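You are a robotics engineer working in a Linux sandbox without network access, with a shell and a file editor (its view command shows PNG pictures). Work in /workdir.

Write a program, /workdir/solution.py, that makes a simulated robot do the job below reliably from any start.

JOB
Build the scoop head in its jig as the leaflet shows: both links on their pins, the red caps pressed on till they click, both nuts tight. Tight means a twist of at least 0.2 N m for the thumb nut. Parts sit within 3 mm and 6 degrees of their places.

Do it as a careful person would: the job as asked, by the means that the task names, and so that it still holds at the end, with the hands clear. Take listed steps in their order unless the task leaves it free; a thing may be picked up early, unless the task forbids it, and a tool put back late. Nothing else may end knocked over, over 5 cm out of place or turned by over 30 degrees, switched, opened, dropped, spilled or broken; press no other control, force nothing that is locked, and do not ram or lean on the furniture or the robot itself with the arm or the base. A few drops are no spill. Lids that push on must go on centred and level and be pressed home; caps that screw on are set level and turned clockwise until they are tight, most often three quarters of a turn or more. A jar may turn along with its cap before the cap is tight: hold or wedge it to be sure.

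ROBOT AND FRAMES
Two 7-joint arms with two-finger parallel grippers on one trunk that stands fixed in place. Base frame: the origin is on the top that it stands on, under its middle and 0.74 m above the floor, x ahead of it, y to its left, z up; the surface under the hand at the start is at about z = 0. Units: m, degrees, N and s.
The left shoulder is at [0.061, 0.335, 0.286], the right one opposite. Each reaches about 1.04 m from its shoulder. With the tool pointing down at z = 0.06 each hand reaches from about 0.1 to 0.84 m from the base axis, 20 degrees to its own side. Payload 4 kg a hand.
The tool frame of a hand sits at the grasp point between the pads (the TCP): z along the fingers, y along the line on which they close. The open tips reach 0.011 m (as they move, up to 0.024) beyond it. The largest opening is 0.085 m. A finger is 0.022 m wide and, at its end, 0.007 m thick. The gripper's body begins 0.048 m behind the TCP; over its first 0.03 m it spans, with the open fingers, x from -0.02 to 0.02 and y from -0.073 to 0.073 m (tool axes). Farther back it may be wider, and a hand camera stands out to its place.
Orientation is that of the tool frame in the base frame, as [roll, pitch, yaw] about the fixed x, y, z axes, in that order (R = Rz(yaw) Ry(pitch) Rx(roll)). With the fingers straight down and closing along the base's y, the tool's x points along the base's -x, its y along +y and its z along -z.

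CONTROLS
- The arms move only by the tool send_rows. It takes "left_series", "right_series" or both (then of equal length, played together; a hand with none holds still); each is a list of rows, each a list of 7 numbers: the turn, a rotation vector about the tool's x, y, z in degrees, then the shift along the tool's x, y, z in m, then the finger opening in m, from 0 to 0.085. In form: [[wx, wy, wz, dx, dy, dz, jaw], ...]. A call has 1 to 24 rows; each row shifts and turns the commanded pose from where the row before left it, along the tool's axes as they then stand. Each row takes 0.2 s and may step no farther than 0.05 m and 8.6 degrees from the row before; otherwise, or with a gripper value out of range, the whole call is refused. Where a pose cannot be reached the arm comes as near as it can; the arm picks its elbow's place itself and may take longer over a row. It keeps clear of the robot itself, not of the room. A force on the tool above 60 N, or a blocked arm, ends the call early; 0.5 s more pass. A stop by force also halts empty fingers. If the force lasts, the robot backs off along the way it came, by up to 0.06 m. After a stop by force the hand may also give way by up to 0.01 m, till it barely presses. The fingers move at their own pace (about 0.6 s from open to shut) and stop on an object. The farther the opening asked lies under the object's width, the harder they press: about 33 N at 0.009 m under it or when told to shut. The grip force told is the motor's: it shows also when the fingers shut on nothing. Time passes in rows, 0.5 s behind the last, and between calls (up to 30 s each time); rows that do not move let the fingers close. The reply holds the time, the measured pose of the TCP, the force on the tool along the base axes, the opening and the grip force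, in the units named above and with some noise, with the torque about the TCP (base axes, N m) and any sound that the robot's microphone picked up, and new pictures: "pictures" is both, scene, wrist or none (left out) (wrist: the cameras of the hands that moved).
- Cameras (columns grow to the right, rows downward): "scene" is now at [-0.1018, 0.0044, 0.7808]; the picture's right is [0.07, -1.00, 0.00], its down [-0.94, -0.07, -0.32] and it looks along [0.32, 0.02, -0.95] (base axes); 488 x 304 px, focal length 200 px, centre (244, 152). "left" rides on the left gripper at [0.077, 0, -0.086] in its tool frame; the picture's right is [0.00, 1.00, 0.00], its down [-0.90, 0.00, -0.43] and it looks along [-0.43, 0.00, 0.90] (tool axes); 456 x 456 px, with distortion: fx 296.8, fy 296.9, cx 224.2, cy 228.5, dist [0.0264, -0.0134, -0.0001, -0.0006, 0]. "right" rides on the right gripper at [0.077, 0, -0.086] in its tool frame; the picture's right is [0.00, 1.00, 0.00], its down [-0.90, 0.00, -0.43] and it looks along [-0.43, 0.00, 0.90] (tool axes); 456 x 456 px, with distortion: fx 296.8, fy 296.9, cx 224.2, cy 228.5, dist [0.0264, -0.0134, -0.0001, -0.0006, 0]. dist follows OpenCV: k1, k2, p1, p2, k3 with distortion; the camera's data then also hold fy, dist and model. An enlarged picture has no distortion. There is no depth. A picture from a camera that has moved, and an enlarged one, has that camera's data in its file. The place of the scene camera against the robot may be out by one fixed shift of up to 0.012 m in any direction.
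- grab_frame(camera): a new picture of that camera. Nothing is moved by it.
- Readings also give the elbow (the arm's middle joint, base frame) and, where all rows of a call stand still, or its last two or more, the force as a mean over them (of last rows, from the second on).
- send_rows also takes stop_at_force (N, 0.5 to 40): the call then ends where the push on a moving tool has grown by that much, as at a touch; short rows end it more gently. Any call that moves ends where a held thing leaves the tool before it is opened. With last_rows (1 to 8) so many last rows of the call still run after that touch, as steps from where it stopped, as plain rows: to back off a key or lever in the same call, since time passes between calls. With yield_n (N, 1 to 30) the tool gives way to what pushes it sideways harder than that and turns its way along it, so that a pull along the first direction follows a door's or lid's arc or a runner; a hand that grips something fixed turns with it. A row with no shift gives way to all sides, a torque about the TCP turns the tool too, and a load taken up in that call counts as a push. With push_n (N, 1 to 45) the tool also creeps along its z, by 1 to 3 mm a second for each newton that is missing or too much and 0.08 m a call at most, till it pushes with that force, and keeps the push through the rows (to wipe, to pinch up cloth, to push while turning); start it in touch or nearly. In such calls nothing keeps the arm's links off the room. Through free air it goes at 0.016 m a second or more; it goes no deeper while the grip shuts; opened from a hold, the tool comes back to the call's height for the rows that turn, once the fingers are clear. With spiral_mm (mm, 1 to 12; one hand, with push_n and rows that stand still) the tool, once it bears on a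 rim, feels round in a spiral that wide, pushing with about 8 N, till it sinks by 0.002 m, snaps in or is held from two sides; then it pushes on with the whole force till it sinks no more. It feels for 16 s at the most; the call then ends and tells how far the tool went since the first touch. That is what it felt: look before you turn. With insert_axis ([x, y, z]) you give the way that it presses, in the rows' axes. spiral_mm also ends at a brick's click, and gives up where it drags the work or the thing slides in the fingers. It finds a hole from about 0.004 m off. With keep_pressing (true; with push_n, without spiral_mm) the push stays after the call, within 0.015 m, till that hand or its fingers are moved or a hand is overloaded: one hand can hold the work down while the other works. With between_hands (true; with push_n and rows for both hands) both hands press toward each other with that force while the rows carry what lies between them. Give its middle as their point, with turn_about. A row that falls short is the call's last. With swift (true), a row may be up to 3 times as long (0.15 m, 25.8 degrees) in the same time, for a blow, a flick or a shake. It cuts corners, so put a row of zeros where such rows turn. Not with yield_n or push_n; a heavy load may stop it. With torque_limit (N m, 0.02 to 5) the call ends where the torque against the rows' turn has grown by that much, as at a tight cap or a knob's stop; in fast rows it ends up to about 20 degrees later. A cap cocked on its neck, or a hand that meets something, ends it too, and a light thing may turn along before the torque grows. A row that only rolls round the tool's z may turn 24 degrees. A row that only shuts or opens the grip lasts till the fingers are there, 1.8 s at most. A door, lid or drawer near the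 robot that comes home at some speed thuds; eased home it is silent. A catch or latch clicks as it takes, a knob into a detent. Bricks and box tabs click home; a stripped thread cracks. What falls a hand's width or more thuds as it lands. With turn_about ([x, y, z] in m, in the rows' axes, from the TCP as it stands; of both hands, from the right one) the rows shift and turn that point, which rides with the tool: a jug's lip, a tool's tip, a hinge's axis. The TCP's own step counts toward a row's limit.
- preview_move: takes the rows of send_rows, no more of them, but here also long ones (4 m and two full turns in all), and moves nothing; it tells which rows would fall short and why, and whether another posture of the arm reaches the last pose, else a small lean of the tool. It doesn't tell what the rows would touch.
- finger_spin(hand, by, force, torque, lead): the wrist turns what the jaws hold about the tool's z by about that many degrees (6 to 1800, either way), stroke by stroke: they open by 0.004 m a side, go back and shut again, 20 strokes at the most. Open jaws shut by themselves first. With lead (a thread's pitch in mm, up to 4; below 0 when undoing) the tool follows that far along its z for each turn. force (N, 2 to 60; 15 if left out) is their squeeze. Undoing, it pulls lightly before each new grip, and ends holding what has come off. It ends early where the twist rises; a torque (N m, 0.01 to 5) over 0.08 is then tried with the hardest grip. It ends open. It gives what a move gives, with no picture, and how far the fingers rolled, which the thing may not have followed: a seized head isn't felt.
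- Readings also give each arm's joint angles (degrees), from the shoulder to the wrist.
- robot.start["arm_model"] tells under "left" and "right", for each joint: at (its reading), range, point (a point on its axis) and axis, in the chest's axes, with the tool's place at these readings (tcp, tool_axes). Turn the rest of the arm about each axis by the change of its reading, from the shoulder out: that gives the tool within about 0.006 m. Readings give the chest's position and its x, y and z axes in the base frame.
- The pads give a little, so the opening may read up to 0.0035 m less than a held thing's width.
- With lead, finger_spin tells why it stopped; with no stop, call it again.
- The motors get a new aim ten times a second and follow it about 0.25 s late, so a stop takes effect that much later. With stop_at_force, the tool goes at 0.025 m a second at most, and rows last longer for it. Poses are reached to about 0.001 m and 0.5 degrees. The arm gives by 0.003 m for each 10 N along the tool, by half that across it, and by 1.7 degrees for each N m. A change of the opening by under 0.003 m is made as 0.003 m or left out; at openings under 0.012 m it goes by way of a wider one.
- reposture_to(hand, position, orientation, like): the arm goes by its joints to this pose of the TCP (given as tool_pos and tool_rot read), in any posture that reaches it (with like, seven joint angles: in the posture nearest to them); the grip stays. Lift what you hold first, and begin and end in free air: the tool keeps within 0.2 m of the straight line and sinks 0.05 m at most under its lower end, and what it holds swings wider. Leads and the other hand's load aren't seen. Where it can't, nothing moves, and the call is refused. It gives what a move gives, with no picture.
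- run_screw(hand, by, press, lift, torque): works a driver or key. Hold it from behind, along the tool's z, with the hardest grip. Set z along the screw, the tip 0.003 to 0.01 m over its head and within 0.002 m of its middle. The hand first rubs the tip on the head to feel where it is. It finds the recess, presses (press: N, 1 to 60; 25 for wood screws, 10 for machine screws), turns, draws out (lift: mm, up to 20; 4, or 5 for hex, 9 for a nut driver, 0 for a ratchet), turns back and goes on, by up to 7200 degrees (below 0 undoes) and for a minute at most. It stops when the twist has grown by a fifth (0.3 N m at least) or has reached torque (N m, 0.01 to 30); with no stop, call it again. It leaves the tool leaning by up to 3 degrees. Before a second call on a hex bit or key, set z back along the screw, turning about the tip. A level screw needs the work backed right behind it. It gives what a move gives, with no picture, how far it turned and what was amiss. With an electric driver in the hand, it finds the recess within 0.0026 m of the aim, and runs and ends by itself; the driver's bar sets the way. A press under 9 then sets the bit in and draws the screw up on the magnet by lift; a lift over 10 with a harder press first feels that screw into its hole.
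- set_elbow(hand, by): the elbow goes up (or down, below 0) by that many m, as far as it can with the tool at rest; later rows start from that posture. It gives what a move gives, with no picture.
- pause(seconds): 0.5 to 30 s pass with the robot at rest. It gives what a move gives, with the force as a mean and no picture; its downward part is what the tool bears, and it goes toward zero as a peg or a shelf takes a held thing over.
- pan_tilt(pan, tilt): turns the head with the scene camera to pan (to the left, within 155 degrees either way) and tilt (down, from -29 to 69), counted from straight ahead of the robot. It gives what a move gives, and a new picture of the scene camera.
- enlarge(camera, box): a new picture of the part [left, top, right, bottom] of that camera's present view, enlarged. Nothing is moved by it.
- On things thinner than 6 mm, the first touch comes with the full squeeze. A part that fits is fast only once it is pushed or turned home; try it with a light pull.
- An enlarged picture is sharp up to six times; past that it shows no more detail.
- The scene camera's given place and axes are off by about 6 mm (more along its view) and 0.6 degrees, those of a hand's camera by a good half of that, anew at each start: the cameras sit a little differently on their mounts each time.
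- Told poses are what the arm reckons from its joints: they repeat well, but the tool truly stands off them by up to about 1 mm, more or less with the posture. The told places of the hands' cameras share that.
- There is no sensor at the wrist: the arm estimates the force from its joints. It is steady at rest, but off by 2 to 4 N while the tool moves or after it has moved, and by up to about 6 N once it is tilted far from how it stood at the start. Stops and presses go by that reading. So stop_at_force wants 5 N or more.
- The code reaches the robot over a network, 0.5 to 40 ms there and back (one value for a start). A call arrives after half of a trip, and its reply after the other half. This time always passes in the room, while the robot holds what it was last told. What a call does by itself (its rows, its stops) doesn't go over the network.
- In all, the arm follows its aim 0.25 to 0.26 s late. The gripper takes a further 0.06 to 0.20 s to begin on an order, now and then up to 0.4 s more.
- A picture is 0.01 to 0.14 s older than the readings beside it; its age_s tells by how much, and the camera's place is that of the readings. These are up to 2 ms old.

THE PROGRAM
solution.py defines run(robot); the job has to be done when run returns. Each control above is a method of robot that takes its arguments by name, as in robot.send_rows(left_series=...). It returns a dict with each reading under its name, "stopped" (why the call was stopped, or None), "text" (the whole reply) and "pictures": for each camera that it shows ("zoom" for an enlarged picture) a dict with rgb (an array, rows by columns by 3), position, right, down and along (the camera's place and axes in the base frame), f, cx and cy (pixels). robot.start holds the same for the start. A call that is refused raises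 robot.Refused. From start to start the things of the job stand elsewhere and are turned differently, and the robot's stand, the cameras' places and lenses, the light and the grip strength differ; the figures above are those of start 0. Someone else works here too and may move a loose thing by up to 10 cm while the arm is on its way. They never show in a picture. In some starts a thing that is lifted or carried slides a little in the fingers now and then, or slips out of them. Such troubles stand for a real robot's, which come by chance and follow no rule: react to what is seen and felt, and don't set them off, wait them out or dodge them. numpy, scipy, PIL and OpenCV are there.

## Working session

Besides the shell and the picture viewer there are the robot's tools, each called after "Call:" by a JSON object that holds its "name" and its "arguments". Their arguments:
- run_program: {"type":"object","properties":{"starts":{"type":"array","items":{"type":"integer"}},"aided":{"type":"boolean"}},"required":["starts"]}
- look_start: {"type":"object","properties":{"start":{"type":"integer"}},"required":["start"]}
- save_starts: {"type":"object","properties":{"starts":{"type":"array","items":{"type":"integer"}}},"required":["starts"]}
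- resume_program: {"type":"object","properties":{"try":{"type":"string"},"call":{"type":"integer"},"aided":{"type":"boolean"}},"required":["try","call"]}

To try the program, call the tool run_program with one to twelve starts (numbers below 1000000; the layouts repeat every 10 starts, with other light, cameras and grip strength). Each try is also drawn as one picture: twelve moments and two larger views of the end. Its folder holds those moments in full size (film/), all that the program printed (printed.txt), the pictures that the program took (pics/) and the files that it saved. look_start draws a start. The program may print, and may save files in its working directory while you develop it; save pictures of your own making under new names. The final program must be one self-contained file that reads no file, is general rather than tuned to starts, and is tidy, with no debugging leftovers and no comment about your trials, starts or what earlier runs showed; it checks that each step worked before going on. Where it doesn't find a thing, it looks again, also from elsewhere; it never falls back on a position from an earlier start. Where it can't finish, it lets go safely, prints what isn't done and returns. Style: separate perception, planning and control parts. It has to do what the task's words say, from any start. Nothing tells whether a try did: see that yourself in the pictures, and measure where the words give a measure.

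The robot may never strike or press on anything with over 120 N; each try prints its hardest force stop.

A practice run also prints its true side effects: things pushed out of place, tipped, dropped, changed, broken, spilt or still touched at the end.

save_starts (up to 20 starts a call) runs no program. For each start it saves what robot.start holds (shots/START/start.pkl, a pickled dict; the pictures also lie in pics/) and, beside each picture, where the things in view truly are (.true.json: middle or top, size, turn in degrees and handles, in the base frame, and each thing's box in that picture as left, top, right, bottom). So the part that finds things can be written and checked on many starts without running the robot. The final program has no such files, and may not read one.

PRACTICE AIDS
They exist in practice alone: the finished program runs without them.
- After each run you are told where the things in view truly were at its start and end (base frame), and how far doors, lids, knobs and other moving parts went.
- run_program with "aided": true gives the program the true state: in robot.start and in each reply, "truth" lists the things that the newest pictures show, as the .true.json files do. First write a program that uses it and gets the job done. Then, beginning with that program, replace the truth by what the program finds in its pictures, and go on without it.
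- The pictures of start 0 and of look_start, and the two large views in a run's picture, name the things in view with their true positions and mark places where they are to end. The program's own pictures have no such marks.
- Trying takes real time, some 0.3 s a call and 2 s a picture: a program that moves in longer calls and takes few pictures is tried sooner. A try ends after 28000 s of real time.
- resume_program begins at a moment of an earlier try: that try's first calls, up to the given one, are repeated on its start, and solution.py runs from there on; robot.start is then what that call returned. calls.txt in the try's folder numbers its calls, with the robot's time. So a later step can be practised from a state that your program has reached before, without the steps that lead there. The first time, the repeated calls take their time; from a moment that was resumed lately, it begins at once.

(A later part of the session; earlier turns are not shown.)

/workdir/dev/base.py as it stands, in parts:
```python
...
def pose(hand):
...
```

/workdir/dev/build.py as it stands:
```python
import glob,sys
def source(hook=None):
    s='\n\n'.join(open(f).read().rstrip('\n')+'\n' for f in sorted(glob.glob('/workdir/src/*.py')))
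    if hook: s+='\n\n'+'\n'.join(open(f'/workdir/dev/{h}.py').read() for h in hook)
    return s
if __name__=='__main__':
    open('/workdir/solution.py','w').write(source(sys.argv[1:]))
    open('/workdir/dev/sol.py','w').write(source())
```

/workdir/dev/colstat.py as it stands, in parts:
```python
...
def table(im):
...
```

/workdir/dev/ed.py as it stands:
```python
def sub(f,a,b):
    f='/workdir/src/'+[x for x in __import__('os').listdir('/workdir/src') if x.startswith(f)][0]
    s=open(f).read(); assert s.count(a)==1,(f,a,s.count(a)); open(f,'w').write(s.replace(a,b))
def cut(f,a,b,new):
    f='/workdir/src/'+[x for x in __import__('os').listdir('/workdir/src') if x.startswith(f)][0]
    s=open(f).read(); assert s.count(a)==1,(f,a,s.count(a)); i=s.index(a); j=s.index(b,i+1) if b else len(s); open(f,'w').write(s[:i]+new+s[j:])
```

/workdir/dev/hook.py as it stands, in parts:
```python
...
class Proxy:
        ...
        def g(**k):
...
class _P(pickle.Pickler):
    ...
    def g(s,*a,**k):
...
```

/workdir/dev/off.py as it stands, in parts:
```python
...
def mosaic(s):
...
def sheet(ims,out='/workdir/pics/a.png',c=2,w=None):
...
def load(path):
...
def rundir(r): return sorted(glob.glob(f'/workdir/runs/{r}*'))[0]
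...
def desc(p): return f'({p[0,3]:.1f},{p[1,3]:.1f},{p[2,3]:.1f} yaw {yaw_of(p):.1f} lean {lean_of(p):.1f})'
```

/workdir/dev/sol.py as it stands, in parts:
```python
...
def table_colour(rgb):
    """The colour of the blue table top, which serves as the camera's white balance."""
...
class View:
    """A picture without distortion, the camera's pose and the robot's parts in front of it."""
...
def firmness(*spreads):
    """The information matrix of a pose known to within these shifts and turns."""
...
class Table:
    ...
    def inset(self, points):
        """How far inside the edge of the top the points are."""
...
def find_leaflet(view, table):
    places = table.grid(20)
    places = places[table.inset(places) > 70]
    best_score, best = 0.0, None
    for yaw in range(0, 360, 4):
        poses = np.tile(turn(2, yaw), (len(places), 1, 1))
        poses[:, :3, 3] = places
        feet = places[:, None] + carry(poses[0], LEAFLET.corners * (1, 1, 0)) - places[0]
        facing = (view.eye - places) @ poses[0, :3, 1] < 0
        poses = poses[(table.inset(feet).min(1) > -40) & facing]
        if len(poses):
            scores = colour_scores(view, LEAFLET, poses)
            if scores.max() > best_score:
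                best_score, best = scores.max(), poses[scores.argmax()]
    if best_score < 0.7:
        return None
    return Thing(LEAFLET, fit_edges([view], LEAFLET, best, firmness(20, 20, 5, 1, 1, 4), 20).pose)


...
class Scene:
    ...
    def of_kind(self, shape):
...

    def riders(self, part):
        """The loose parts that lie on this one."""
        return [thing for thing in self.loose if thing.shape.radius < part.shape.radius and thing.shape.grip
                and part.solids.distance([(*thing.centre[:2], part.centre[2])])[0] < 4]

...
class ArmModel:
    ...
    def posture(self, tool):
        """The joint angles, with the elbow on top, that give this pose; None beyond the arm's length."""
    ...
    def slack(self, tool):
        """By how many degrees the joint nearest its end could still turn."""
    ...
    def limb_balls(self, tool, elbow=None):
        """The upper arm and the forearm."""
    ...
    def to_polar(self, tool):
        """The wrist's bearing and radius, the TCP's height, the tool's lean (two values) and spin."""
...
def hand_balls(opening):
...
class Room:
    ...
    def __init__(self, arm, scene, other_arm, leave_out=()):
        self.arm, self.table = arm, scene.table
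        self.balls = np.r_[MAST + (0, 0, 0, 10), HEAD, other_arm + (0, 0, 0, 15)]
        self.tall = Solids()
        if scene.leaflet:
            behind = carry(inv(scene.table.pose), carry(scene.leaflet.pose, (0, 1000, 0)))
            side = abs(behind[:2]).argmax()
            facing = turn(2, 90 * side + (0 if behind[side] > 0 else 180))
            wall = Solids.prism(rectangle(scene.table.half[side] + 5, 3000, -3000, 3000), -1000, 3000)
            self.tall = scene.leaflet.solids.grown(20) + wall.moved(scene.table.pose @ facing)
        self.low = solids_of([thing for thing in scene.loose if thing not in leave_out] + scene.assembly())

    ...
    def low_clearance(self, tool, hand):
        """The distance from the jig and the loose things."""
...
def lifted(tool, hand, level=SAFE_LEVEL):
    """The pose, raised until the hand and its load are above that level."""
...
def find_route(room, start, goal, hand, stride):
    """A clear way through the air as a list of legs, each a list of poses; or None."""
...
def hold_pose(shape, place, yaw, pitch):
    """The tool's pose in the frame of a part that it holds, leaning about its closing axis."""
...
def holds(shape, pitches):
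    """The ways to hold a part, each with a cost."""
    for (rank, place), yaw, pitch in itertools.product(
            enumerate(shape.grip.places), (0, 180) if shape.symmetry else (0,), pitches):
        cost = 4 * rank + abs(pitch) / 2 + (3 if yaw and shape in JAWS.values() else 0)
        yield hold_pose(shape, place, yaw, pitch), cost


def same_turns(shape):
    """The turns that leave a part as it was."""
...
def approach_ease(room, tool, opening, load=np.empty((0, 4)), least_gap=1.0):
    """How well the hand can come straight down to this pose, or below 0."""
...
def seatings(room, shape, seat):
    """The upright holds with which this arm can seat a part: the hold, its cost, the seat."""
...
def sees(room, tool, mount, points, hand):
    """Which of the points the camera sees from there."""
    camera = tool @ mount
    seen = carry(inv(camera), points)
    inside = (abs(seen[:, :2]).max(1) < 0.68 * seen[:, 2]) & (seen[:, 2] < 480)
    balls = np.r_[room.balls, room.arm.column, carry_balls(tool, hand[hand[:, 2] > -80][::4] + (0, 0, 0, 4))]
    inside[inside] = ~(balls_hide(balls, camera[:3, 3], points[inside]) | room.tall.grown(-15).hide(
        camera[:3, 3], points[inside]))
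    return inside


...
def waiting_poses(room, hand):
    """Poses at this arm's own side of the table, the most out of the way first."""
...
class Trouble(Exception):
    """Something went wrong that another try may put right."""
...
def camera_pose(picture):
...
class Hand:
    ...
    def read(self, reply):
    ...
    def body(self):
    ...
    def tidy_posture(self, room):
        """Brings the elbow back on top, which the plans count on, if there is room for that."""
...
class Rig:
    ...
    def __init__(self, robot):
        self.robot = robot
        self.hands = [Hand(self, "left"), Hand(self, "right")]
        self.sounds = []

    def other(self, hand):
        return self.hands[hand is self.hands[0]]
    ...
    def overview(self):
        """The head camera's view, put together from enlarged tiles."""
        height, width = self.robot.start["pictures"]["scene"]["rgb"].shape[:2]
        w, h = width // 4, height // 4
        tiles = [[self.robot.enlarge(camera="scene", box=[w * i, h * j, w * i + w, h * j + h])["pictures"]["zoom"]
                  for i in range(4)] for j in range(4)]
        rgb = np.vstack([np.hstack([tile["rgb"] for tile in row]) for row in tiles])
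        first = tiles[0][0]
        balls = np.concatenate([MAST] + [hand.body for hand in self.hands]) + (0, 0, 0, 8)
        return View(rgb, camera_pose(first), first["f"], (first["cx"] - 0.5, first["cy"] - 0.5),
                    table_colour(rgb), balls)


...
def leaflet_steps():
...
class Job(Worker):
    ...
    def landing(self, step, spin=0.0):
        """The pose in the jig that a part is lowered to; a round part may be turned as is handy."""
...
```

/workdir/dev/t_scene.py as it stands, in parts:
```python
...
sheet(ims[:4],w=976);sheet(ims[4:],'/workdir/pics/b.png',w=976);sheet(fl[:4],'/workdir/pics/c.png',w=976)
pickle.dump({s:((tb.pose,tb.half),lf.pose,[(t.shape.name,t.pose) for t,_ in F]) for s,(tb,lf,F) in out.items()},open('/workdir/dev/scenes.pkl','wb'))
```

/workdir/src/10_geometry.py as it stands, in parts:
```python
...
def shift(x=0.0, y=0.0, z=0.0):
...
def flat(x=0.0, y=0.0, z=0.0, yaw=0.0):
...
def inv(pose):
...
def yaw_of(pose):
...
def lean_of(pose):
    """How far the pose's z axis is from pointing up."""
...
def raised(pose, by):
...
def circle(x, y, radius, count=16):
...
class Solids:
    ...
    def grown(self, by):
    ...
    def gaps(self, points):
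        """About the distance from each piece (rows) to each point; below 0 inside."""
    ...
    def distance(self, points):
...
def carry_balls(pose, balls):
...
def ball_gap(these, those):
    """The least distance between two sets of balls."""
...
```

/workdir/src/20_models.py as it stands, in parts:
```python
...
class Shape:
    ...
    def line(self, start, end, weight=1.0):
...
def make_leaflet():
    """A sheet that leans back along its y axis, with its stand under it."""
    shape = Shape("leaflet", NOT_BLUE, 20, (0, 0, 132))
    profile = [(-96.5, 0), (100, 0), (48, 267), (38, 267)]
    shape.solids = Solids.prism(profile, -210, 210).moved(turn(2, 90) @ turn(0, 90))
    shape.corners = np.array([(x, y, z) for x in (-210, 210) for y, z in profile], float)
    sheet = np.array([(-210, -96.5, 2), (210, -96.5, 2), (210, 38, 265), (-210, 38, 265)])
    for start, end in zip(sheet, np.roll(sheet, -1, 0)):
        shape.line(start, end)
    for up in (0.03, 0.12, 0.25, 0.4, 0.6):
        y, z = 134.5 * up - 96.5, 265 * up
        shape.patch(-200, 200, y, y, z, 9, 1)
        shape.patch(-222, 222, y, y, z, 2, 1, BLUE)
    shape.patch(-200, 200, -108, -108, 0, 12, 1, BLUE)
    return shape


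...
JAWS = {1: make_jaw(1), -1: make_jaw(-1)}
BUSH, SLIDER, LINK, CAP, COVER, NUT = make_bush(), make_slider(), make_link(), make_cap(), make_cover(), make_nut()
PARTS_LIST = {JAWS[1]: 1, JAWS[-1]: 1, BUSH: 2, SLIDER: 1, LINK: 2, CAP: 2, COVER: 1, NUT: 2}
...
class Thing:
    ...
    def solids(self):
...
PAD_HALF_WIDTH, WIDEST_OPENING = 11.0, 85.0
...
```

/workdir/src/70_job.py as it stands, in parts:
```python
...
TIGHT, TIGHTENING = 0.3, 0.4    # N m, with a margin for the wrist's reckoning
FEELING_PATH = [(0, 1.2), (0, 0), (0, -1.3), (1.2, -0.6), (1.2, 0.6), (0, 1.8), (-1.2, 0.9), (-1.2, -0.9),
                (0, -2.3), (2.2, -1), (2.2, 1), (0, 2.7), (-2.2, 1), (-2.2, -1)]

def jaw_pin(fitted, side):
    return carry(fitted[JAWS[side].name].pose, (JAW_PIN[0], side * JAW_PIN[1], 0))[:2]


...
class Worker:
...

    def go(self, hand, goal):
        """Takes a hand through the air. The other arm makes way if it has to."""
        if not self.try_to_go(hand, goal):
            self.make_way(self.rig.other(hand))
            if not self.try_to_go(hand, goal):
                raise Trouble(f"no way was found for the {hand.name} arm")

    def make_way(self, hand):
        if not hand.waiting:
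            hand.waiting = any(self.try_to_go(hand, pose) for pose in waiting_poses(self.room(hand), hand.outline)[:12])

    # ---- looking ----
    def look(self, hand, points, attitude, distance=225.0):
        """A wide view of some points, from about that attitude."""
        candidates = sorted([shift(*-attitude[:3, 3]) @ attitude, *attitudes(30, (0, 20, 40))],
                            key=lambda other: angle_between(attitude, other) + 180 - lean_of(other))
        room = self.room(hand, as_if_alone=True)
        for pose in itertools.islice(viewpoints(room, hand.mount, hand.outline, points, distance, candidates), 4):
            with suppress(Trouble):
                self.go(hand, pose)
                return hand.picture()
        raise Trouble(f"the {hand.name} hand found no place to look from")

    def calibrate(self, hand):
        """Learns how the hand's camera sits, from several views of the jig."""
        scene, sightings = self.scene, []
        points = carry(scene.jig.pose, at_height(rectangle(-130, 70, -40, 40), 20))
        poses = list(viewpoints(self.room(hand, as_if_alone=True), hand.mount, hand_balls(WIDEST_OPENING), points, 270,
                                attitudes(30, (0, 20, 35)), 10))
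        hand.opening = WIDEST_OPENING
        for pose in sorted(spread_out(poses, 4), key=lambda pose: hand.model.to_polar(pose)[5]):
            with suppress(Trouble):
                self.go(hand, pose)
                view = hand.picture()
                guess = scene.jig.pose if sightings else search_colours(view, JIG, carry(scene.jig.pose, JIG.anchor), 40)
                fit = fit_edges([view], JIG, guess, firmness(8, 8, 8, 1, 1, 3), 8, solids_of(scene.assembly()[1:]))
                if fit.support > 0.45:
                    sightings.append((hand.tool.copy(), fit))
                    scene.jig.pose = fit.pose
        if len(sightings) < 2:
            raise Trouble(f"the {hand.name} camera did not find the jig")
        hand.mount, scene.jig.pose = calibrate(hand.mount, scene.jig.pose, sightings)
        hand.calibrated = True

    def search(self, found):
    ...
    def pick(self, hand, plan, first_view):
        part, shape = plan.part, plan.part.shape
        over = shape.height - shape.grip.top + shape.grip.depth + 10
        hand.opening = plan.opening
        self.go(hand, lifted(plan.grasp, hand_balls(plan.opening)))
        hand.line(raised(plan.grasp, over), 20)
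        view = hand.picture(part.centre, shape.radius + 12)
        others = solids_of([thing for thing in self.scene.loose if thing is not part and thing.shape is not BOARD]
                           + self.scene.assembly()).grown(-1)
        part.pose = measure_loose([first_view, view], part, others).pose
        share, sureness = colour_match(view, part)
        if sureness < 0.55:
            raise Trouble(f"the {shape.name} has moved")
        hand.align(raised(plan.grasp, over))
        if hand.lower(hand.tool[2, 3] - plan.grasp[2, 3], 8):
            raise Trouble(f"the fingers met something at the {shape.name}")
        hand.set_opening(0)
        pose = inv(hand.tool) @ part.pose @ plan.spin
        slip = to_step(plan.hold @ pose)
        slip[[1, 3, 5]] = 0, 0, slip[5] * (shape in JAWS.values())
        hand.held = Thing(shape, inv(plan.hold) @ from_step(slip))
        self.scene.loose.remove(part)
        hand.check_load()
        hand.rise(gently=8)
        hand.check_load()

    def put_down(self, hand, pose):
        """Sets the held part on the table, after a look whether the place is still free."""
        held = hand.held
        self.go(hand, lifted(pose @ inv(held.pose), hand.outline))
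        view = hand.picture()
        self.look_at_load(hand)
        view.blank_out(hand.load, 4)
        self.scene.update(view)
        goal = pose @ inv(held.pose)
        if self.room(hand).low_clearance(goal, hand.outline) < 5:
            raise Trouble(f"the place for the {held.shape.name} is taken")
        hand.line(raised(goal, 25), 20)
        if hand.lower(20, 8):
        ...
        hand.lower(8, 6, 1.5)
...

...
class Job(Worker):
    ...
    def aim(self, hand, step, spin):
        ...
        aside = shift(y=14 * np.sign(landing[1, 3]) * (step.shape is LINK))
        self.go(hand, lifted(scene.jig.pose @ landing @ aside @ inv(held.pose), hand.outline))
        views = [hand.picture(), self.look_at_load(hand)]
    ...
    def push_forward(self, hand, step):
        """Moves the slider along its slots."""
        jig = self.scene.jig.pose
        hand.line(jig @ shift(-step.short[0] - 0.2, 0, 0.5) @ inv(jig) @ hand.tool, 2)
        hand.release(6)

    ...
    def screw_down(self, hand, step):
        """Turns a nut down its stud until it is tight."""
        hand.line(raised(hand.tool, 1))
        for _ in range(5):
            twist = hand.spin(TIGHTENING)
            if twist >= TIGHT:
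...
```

View /workdir/pics/a.png

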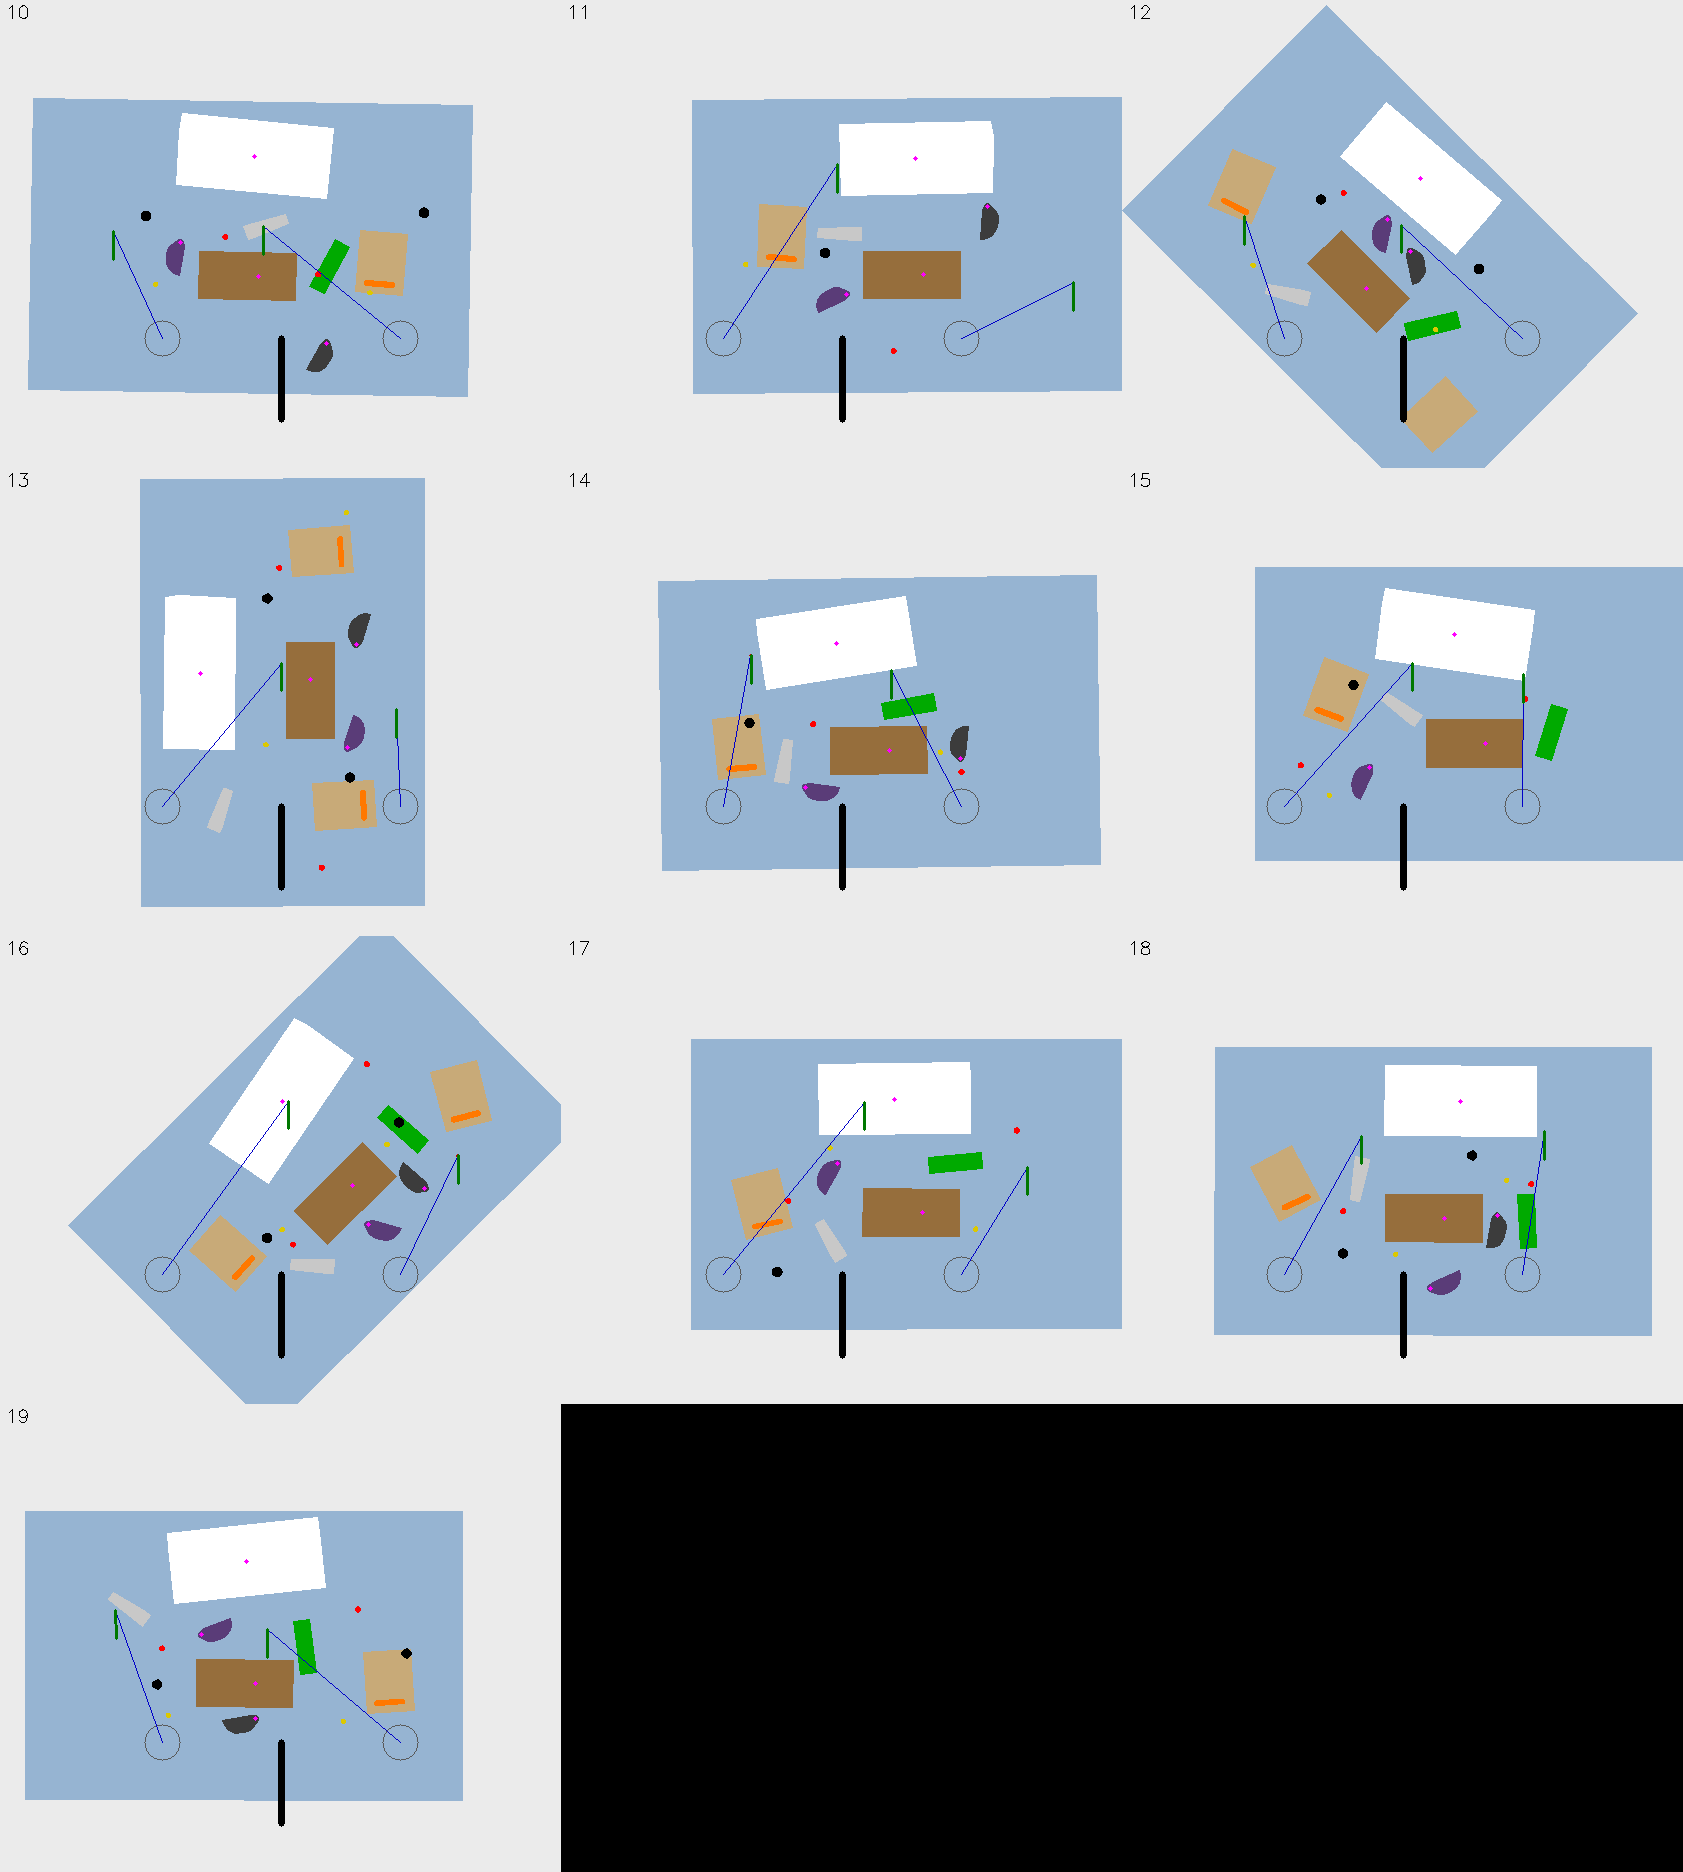

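```bash
cd /workdir/dev && python3 - <<'E'
from off import *
from top import top
st,_=mosaic(10)
print(st['arm_model']['right']['range'])
job=load(sorted(glob.glob(rundir('023_start22')+'/st/*job_front_bush.pkl'))[0])
def why(room,T,hand):
    a=room.arm;q=a.posture(T)
    if q is None: return 'unreach'
    h=carry_balls(T,hand);body=np.r_[h,a.limb_balls(T)[2:]]
    return f'q {q} slack {a.slack(T):.0f} balls {ball_gap(body,room.balls):.0f} col {ball_gap(h,a.column)-8:.0f} tall {(room.tall.gaps(body[:,:3])-body[:,3]).min(1)} inset {room.table.inset(T[:3,3]):.0f}'
for s,hn in (('023_start22',1),('023_start23',0)):
    job=load(sorted(glob.glob(rundir(s)+'/st/*job_front_bush.pkl'))[0])
    h=job.rig.hands[hn];room=job.room(h)
    print(s,h.name,desc(h.tool),h.waiting,why(room,h.tool,h.outline),h.model.to_polar(h.tool))
    W=waiting_poses(room,h.outline);print(len(W))
    for w in W[:3]: print(desc(w),h.model.to_polar(w),why(room,w,h.outline), find_route(room,h.tool,w,h.outline,45) is not None)
job=load(sorted(glob.glob(rundir('023_start21')+'/st/*job_left_jaw.pkl'))[0])
p=job.scene.of_kind(JAWS[1])[0];print(desc(p.pose))
for h in job.rig.hands:
    room=job.room(h,[p],True)
    print(h.name,'seatings',len(seatings(room,p.shape,job.scene.jig.pose@flat(0,14,21.3))))
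    for hold,c in holds(p.shape,[0,15,-15,25,-25,35,-35]):
        if c%4>=0 and approach_ease(room,p.pose@hold,24)>-3: print(c,desc(p.pose@hold),approach_ease(room,p.pose@hold,24),why(room,p.pose@hold,hand_balls(24)))
E
```

```text
[[-175.0, 175.0], [-126.0, 126.0], [-175.0, 175.0], [2.0, 145.0], [-175.0, 175.0], [-117.0, 117.0], [-175.0, 175.0]]
023_start22 right (192.2,111.7,136.6 yaw -136.0 lean 179.9) False q [ 73.3  31.3   0.   98.1  -0.2  50.6 150.9] slack 17 balls 108 col 287 tall [248.5 295.6] inset 294 [ 73.3 461.2 136.6   0.1   0.  150.8]
14
(34.8,-618.9,260.0 yaw -95.0 lean 180.0) [-95. 290. 260.  -0.  -0.   0.] q [-95.    1.    0.  114.9   0.   64.1   0. ] slack 26 balls 251 col 176 tall [313.9  46.8] inset -39 False
(34.8,-618.9,260.0 yaw -5.0 lean 180.0) [-95. 290. 260.  -0.  -0.  90.] q [-95.    1.    0.  114.9   0.   64.1  90. ] slack 26 balls 251 col 151 tall [313.9  36. ] inset -39 False
(34.8,-618.9,260.0 yaw 175.0 lean 180.0) [-95. 290. 260.  -0.   0. -90.] q [-95.    1.    0.  114.9   0.   64.1 -90. ] slack 26 balls 251 col 151 tall [313.9  75.2] inset -39 False
023_start23 left (499.8,-93.9,135.7 yaw 179.6 lean 179.6) False q [ 43.7  49.3   0.   62.2  -0.5  68.6 136.8] slack 31 balls 242 col 450 tall [ 49.8 100.6] inset 308 [ -43.7  611.3  135.7   -0.4    0.1 -136.7]
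0
(424.0,-411.9,-0.3 yaw 176.5 lean 0.2)
left seatings 4
right seatings 4
0.0 (427.2,-412.1,52.6 yaw 176.5 lean 179.8) -2.7905502930307478 q [ -12.6   32.9    0.   118.9   -0.1   28.4 -170.7] slack -3 balls 326 col 209 tall [  8.3 243.7] inset 292
12.5 (421.4,-411.8,55.0 yaw 176.5 lean 155.2) -0.6351585194391971 q [ -17.7   30.4    0.   144.  -161.7   19.5   -4.4] slack 4 balls 327 col 125 tall [  9.9 281.6] inset 298
4.0 (429.2,-412.3,52.6 yaw 176.5 lean 179.8) -2.838706305531531 q [ -12.6   33.1    0.   118.5   -0.1   28.7 -170.8] slack -3 balls 326 col 211 tall [  6.6 241.7] inset 290
16.5 (423.4,-411.9,55.0 yaw 176.5 lean 155.2) -0.6094911311662381 q [ -17.6   30.5    0.   143.7 -161.6   19.2   -4.6] slack 4 balls 327 col 127 tall [  8.2 279.6] inset 296
```

```bash
cd /workdir/dev && sed -i 's/scenes.pkl/dry_scenes.pkl/' dry.py && time python3 dry.py same 0 2>&1 | cut -c1-420
```

```text
1 1 0 FAIL sim 215 cpu 5 staged 0.0 ['right link: no way was found to take the link']  Stopped, as the right link is not in its place. 
0 0 0 OK  sim 362 cpu 7 staged 0.0   
2 2 0 OK  sim 396 cpu 19 staged 2.0  ['collision left (101.3,-99.7,135.6 yaw -76.3 lean 179.6) -11'] 
3 3 0 FAIL sim 411 cpu 17 staged 4.0 ['cover: no way was found to take the cover']  Stopped, as the cover is not in its place. 
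4 4 0 OK  sim 399 cpu 16 staged 2.0   
6 6 0 OK  sim 379 cpu 12 staged 1.0   
5 5 0 OK  sim 521 cpu 29 staged 5.0   
8 8 0 OK  sim 435 cpu 16 staged 3.0   
7 7 0 OK  sim 502 cpu 33 staged 3.5   
9 9 0 OK  sim 473 cpu 16 staged 4.0   
8 of 10
real	1m39.573s
user	3m3.162s
sys	0m0.427s
```

```bash
cd /workdir/dev && cat > dbg.py <<'E'
from dry import *
def why(room,T,hand):
    a=room.arm;q=a.posture(T)
    if q is None: return 'unreach'
    h=carry_balls(T,hand);body=np.r_[h,a.limb_balls(T)[2:]]
    return f'q {q.round()} slack {a.slack(T):.0f} balls {ball_gap(body,room.balls):.0f} col {ball_gap(h,a.column)-8:.0f} tall {(room.tall.gaps(body[:,:3])-body[:,3]).min(1).round()} inset {room.table.inset(T[:3,3]):.0f} low {room.low_clearance(T,hand):.1f}'
def explain(job,shape,seat,n=3):
    for p in job.scene.of_kind(shape):
        print('part',desc(p.pose))
        for h in job.rig.hands:
            room=job.room(h,[p],True)
            print(h.name,'seatings',[(round(c),desc(g@hh)) for hh,c,g in seatings(room,p.shape,job.scene.jig.pose@seat)])
            L=sorted([(approach_ease(room,p.pose@sp@hold,shape.grip.width+6),k,p.pose@sp@hold) for k,(hold,c) in enumerate(holds(p.shape,[0,15,-15,25,-25,35,-35,45,-45,55,-55])) for sp in same_turns(shape)],key=lambda x:-x[0])
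            for e,k,T in L[:n]: print('  ',round(e,1),desc(T),why(room,T,hand_balls(shape.grip.width+6)))
E
python3 - <<'E'
from dbg import *
w,job,ok=dry(1,1,0);explain(job,LINK,job.landing(leaflet_steps()[6]));a=top(job.scene,[(h.model,h.tool) for h in job.rig.hands],k=.45)
w,job,ok=dry(3,3,0);explain(job,COVER,shift(z=71));b=top(job.scene,[(h.model,h.tool) for h in job.rig.hands],k=.45)
sheet([a,b])
E
```

```text
1 1 0 FAIL sim 215 cpu 4 staged 0.0 ['right link: no way was found to take the link']  Stopped, as the right link is not in its place. 
part (472.8,39.0,0.0 yaw -1.0 lean 0.0)
left seatings [(-14, '(217.7,-201.5,86.8 yaw -110.1 lean 179.6)'), (-13, '(217.7,-201.5,86.8 yaw 69.9 lean 179.6)')]
   -7.4 (449.5,39.4,24.6 yaw -1.0 lean 125.0) q [ 65.  57.   0. 130. 120.  58. 173.] slack 5 balls 92 col 205 tall [ -7. 253.] inset 275 low 29.3
   -7.4 (449.5,39.4,24.6 yaw 179.0 lean 125.0) q [ 65.  57.   0. 130. 120.  58.  -7.] slack 18 balls 92 col 205 tall [ -7. 253.] inset 275 low -24.5
   -10.1 (452.3,39.3,26.6 yaw -1.0 lean 135.0) q [  59.   49.    0.  128.  120.   44. -177.] slack 1 balls 147 col 215 tall [-10. 252.] inset 272 low 34.1
right seatings [(-1, '(217.7,-201.5,86.8 yaw -110.1 lean 179.6)'), (-1, '(217.7,-201.5,86.8 yaw 69.9 lean 179.6)')]
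   -7.4 (449.5,39.4,24.6 yaw -1.0 lean 125.0) q [  70.   57.    0.  115.  103.   53. -170.] slack 8 balls 92 col 284 tall [ -7. 253.] inset 275 low 29.3
   -7.4 (449.5,39.4,24.6 yaw 179.0 lean 125.0) q [ 70.  57.   0. 115. 103.  53.  10.] slack 33 balls 92 col 284 tall [ -7. 253.] inset 275 low -24.5
   -10.1 (452.3,39.3,26.6 yaw -1.0 lean 135.0) q [  65.   51.    0.  113.   98.   41. -158.] slack 20 balls 147 col 291 tall [-10. 252.] inset 272 low 34.1
3 3 0 FAIL sim 411 cpu 16 staged 4.0 ['cover: no way was found to take the cover']  Stopped, as the cover is not in its place. 
part (836.9,9.2,0.0 yaw -97.3 lean 0.0)
left seatings [(-17, '(347.8,-81.8,93.4 yaw -0.1 lean 179.4)'), (-17, '(347.8,-81.8,93.4 yaw 179.9 lean 179.4)'), (-13, '(328.8,-81.8,93.4 yaw -0.1 lean 179.4)'), (-13, '(328.8,-81.8,93.4 yaw 179.9 lean 179.4)'), (-9, '(313.8,-81.8,93.5 yaw -0.1 lean 179.4)'), (-9, '(313.8,-81.8,93.5 yaw 179.9 lean 179.4)')]
   -180.0 (845.3,74.6,23.3 yaw -97.3 lean 180.0) unreach
   -180.0 (845.1,73.0,25.4 yaw -97.3 lean 165.0) unreach
   -180.0 (845.6,76.3,25.4 yaw -97.3 lean 165.0) unreach
right seatings [(-16, '(347.8,-81.8,93.4 yaw -0.1 lean 179.4)'), (-16, '(347.8,-81.8,93.4 yaw 179.9 lean 179.4)'), (-12, '(328.8,-81.8,93.4 yaw -0.1 lean 179.4)'), (-12, '(328.8,-81.8,93.4 yaw 179.9 lean 179.4)'), (-8, '(313.8,-81.8,93.5 yaw -0.1 lean 179.4)'), (-8, '(313.8,-81.8,93.5 yaw 179.9 lean 179.4)')]
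   -180.0 (845.3,74.6,23.3 yaw -97.3 lean 180.0) unreach
   -180.0 (845.1,73.0,25.4 yaw -97.3 lean 165.0) unreach
   -180.0 (845.6,76.3,25.4 yaw -97.3 lean 165.0) unreach
```

View /workdir/pics/a.png

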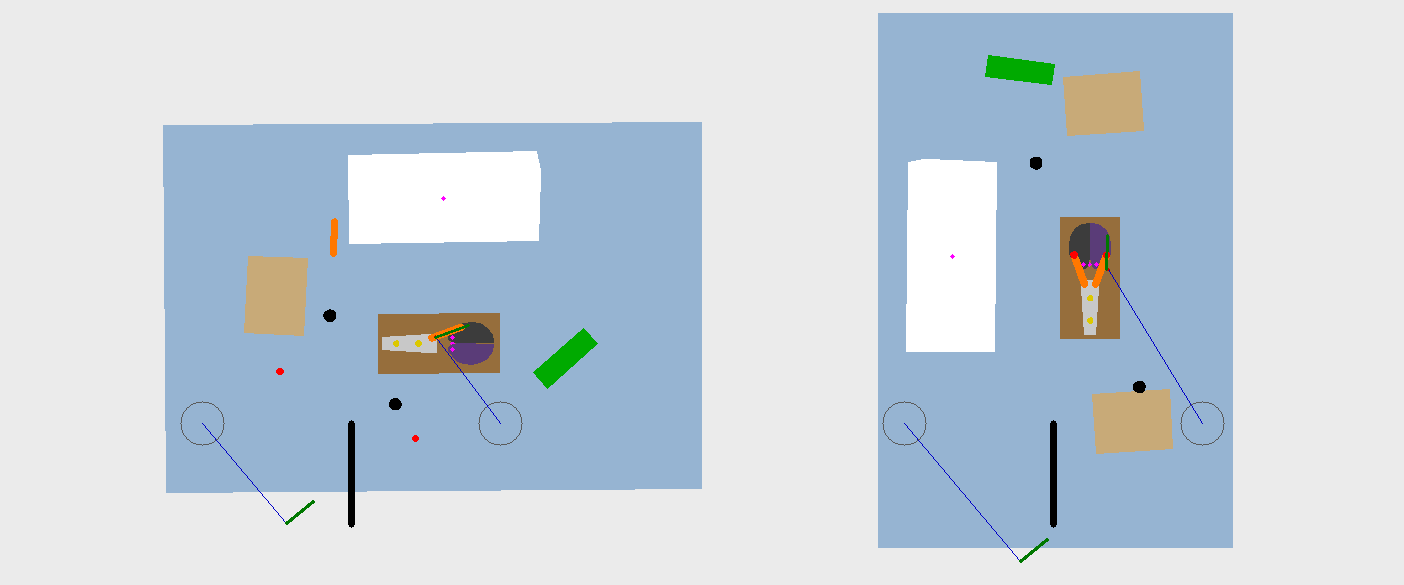

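```bash
cd /workdir/dev && python3 - <<'E'
from dry import *
import json
JT={0:(227,75),1:(237,-224),2:(199,103),3:(414,-81),4:(216,-131),5:(236,-228),6:(307,-198),7:(233,-222),8:(217,-115),9:(225,72)}
for s in range(10):
    T={}
    for f in glob.glob(f'/workdir/shots/{10+s}/pics/*.true.json'):
        d=json.load(open(f)); d=d if isinstance(d,list) else d.get('things',d)
        for t in d: T.setdefault(t['name'],[]).append(t)
    if s==0: print(list(T), T['scoop leaflet'][0])
    l=T['scoop leaflet'][0]; m=np.array(l.get('middle'))*1000
    lp,jp=B[s][3],B[s][4]
    print(s,'leaflet err',lp[:2,3]-m[:2],round(yaw_of(lp),1),l.get('turn',l.get('turned')),'lean',round(lean_of(lp),1),'jig err',jp[:2,3]-JT[s])
E
```

```text
['scoop jaw', 'bush', 'link', 'slider', 'cover plate', 'pin cap', 'thumb nut', 'scoop leaflet', 'parts board'] {'name': 'scoop leaflet', 'centre': [0.559, 0.092, 0.133], 'size': [0.42, 0.193, 0.265], 'yaw': -94.0, 'tilt': 0, 'foot_top_z': [0.0, 0.265], 'box': [189, 0, 326, 85]}Traceback (most recent call last):
  File "<stdin>", line 10, in <module>
TypeError: unsupported operand type(s) for *: 'NoneType' and 'int'
```

```bash
cd /workdir/dev && python3 - <<'E'
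from dry import *
import json
JT={0:(227,75),1:(237,-224),2:(199,103),3:(414,-81),4:(216,-131),5:(236,-228),6:(307,-198),7:(233,-222),8:(217,-115),9:(225,72)}
for s in range(10):
    T={}
    for f in glob.glob(f'/workdir/shots/{10+s}/pics/*.true.json'):
        d=json.load(open(f)); d=d if isinstance(d,list) else d.get('things',d)
        for t in d: T.setdefault(t['name'],[]).append(t)
    l=T['scoop leaflet'][0]; m=np.array(l['centre'])*1000
    lp,jp=B[s][3],B[s][4]
    print(s,'leaflet err',lp[:2,3]-m[:2],round(yaw_of(lp)-l['yaw'],1),'lean',round(lean_of(lp),1),'jig err',jp[:2,3]-JT[s])
E
```

```text
0 leaflet err [  7.2 -18.2] -1.4 lean 2.6 jig err [  6.7 -11.7]
1 leaflet err [5.9 6.7] 4.1 lean 2.6 jig err [ 0.6 -0.4]
2 leaflet err [-9.8 -0.2] 0.6 lean 2.0 jig err [-0.  -0.4]
3 leaflet err [ -5.8 -12.9] 0.5 lean 4.0 jig err [-0.5  0.1]
4 leaflet err [-11.1  -2.4] 0.8 lean 2.9 jig err [ 0.  -0.3]
5 leaflet err [ 9.6 -3.3] -0.2 lean 2.1 jig err [-0.   0.3]
6 leaflet err [-10.7   9.8] -0.2 lean 2.7 jig err [ 0.2 -0.3]
7 leaflet err [8.2 3.4] 0.5 lean 2.5 jig err [ 0.1 -0.1]
8 leaflet err [-7.6 10.7] -0.3 lean 2.8 jig err [-0.5  0. ]
9 leaflet err [-0.7 -2.5] 0.2 lean 2.3 jig err [-0.1 -0.5]
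```

```bash
cd /workdir/dev && cat > _e.py <<'E'
from ed import *
sub('20','profile = [(-96.5, 0), (100, 0), (48, 267), (38, 267)]','profile = [(-96.5, 0), (100, 0), (58, 267), (48, 267)]')
sub('20','(210, 38, 265), (-210, 38, 265)','(210, 48, 265), (-210, 48, 265)')
sub('20','y, z = 134.5 * up - 96.5','y, z = 144.5 * up - 96.5')
sub('30','firmness(20, 20, 5, 1, 1, 4), 20)','firmness(20, 20, 3, 0.3, 0.3, 4), 20)')
sub('50','scene.leaflet.solids.grown(20)','scene.leaflet.solids.grown(16)')
sub('50','room.tall.grown(-15)','room.tall.grown(-12)')
sub('30','''    def riders(self''','''    def correct(self, offset):
        """Shifts all that is known, once it is clear how far off the head camera is."""
        for thing in filter(None, [self.table, self.leaflet, *self.loose]):
            thing.pose = shift(*offset) @ thing.pose
        self.cells += offset

    def riders(self''')
sub('70','''        hand.opening = WIDEST_OPENING
        for pose in sorted(spread''','''        hand.opening, before = WIDEST_OPENING, scene.jig.centre
        for pose in sorted(spread''')
sub('70','''        hand.calibrated = True
''','''        if not self.rig.other(hand).calibrated:
            self.rig.head_offset = (scene.jig.centre - before) * (1, 1, 0)
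            scene.correct(self.rig.head_offset)
        hand.calibrated = True
''')
sub('60','''        self.sounds = []
''','''        self.sounds = []
        self.head_offset = np.zeros(3)
''')
sub('60','''        return View(rgb, camera_pose(first), first["f"], (first["cx"] - 0.5, first["cy"] - 0.5),
                    table_colour(rgb), balls)''','''        return View(rgb, shift(*self.head_offset) @ camera_pose(first), first["f"],
                    (first["cx"] - 0.5, first["cy"] - 0.5), table_colour(rgb), balls)''')
sub('50','''        yield hold_pose(shape, place, yaw, pitch), cost
''','''        hold = hold_pose(shape, place, yaw, pitch)
        fingers = carry_balls(hold, hand_balls(shape.grip.width + 3))
        if (shape.solids.distance(fingers[:, :3]) - fingers[:, 3]).min() > 0:
            yield hold, cost
''')
sub('70','''        hand.line(jig @ shift(-step.short[0] - 0.2, 0, 0.5) @ inv(jig) @ hand.tool, 2)
''','''        hand.line(raised(hand.tool, 1))
        hand.line(jig @ shift(9) @ inv(jig) @ hand.tool, 1.5, stop_at_force=7)
''')
sub('70','"""Moves the slider along its slots."""','"""Moves the slider along its slots until it stops against the bushes."""')
cut('70','FEELING_PATH =','def jaw_pin','''FEELING_PATH = np.r_[[(0, 1.3), (0, 0), (0, -1.4), (1.3, 0), (-1.3, 0)], circle(0, 0, 2.5, 6)[:, ::-1],
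                     circle(0, 0, 3.6, 8)[:, ::-1]]


''')
sub('70','''    def go(self, hand, goal):
        """Takes a hand through the air. The other arm makes way if it has to."""
        hand.tidy_posture(self.room(hand))
        route = self.route(hand, goal, thorough=False)
        if route is None:
            route = self.route(hand, goal, as_if_alone=True)
            if route is None:
                raise Trouble(f"no way was found for the {hand.name} arm")
            self.make_way(self.rig.other(hand), np.concatenate(
                [hand.model.body(pose, hand.envelope[::6] + (0, 0, 0, 10)) for leg in route for pose in leg[::-2]]))
''','''    def go_over(self, hand, pose):
        """Takes a hand through the air to a pose, or as near above it as is safe.

        The other arm makes way if it has to, also for the way down from there.
        """
        goal = lifted(pose, hand.envelope)
        bulk = hand.envelope[::6] + (0, 0, 0, 10)
        below = hand.model.body(pose if hand.model.slack(pose) > -180 else goal, bulk)
        hand.tidy_posture(self.room(hand))
        other = self.rig.other(hand)
        route = self.route(hand, goal, thorough=False)
        if route is None or ball_gap(below, other.body[len(other.model.column):]) < 10:
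            route = self.route(hand, goal, as_if_alone=True)
            if route is None:
                raise Trouble(f"no way was found for the {hand.name} arm")
            self.make_way(other, np.concatenate(
                [below] + [hand.model.body(stop, bulk) for leg in route for stop in leg[::-2]]))
''')
s=open('/workdir/src/70_job.py').read()
s=s.replace('self.go(hand, lifted(plan.grasp, hand_balls(plan.opening)))','self.go_over(hand, plan.grasp)')
s=s.replace('self.go(hand, lifted(pose @ inv(held.pose), hand.outline))','self.go_over(hand, pose @ inv(held.pose))')
s=s.replace('self.go(hand, lifted(scene.jig.pose @ landing @ aside @ inv(held.pose), hand.outline))','self.go_over(hand, scene.jig.pose @ landing @ aside @ inv(held.pose))')
s=s.replace('self.go(hand, pose)','self.go_over(hand, pose)')
assert 'self.go(' not in s
open('/workdir/src/70_job.py','w').write(s)
E
python3 _e.py; python3 build.py; sed -i 's/w.start,tp,half,lp,jp,_,w.head=B\[i\]/w.start,tp,half,lp,jp,_,w.head=copy.deepcopy(B[i])/; s/s.cells=s.table.grid(20)/s.cells=s.table.grid(20)/' dry.py; rm dry_scenes.pkl
python3 - <<'E'
from dry import *
for sh in PARTS_LIST: print(sh,[len(list(holds(sh,[p]))) for p in (0,15,-15,25,-25,35,-35,45,-45,55,-55)])
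print([round(lean_of(B[i][3]),1) for i in range(10)])
E
time python3 dry.py mix 1 30 2>&1 | cut -c1-320
```

```text
left jaw [4, 4, 4, 3, 3, 2, 2, 2, 2, 2, 2]
right jaw [4, 4, 4, 3, 3, 2, 2, 2, 2, 2, 2]
bush [1, 1, 1, 1, 1, 1, 1, 1, 1, 1, 1]
slider [6, 6, 6, 6, 6, 6, 6, 6, 6, 6, 6]
link [2, 2, 2, 2, 2, 2, 2, 2, 2, 2, 2]
cap [1, 1, 1, 1, 1, 1, 1, 1, 1, 1, 1]
cover [6, 6, 6, 6, 6, 6, 6, 6, 6, 6, 6]
nut [1, 1, 1, 1, 1, 1, 1, 1, 1, 1, 1]
[0.6, 0.3, 0.3, 1.0, 0.3, 0.2, 0.6, 0.5, 0.4, 0.3]
0 4 1 OK  sim 388 cpu 8 staged 2.0   
2 7 1 FAIL sim 124 cpu 8 staged 2.0 ['left jaw: no way was found for the right arm', 'back bush: no way was found to take the bush'] ['unreachable right (487.0,231.0,165.8 yaw 117.9 lean 179.2) -7'] Stopped, as the back bush is not in its place. 
3 9 1 OK  sim 380 cpu 9 staged 0.0   
1 5 1 OK  sim 487 cpu 26 staged 4.0   
5 1 1 FAIL sim 0 cpu 0 staged 0 ['left jaw: no way was found to take the left jaw']  Stopped, as the left jaw is not in its place. 
6 8 1 FAIL sim 0 cpu 1 staged 0 ['left jaw: no way was found to take the left jaw']  Stopped, as the left jaw is not in its place. 
4 0 1 OK  sim 394 cpu 7 staged 1.0   
8 2 1 FAIL sim 207 cpu 5 staged 0.0 ['right link: no way was found to take the link']  Stopped, as the right link is not in its place. 
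9 3 1 FAIL sim 0 cpu 1 staged 0 ['left jaw: no way was found to take the left jaw']  Stopped, as the left jaw is not in its place. 
0 8 1 OK  sim 380 cpu 9 staged 1.0   
7 9 1 OK  sim 432 cpu 27 staged 3.0   
2 2 1 OK  sim 470 cpu 25 staged 3.0  ['collision left (101.3,-99.7,135.6 yaw -76.3 lean 179.6) -11'] 
1 4 1 OK  sim 514 cpu 36 staged 5.5   
3 8 1 OK  sim 361 cpu 10 staged 0.0   
4 2 1 OK  sim 467 cpu 20 staged 2.5   
6 6 1 OK  sim 401 cpu 15 staged 1.0   
5 4 1 OK  sim 522 cpu 37 staged 5.5   
8 0 1 FAIL sim 207 cpu 5 staged 0.0 ['right link: no way was found to take the link']  Stopped, as the right link is not in its place. 
9 0 1 OK  sim 404 cpu 9 staged 1.0   
0 8 1 OK  sim 380 cpu 8 staged 1.0   
7 5 1 OK  sim 503 cpu 31 staged 4.5   
2 8 1 FAIL sim 274 cpu 10 staged 3.0 ['left jaw: no way was found for the right arm', 'right link: no way was found to take the link']  Stopped, as the right link is not in its place. 
1 7 1 OK  sim 467 cpu 20 staged 2.5   
3 5 1 OK  sim 417 cpu 21 staged 2.0   
4 8 1 OK  sim 375 cpu 13 staged 1.0   
6 4 1 OK  sim 383 cpu 12 staged 1.0   
5 3 1 OK  sim 464 cpu 21 staged 2.5   
8 1 1 OK  sim 420 cpu 23 staged 2.0   
9 3 1 FAIL sim 0 cpu 1 staged 0 ['left jaw: no way was found to take the left jaw']  Stopped, as the left jaw is not in its place. 
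7 7 1 OK  sim 523 cpu 33 staged 5.0 ['right cap: the place for the cap is taken']  
22 of 30
real	3m48.927s
user	7m22.787s
sys	0m8.747s
```

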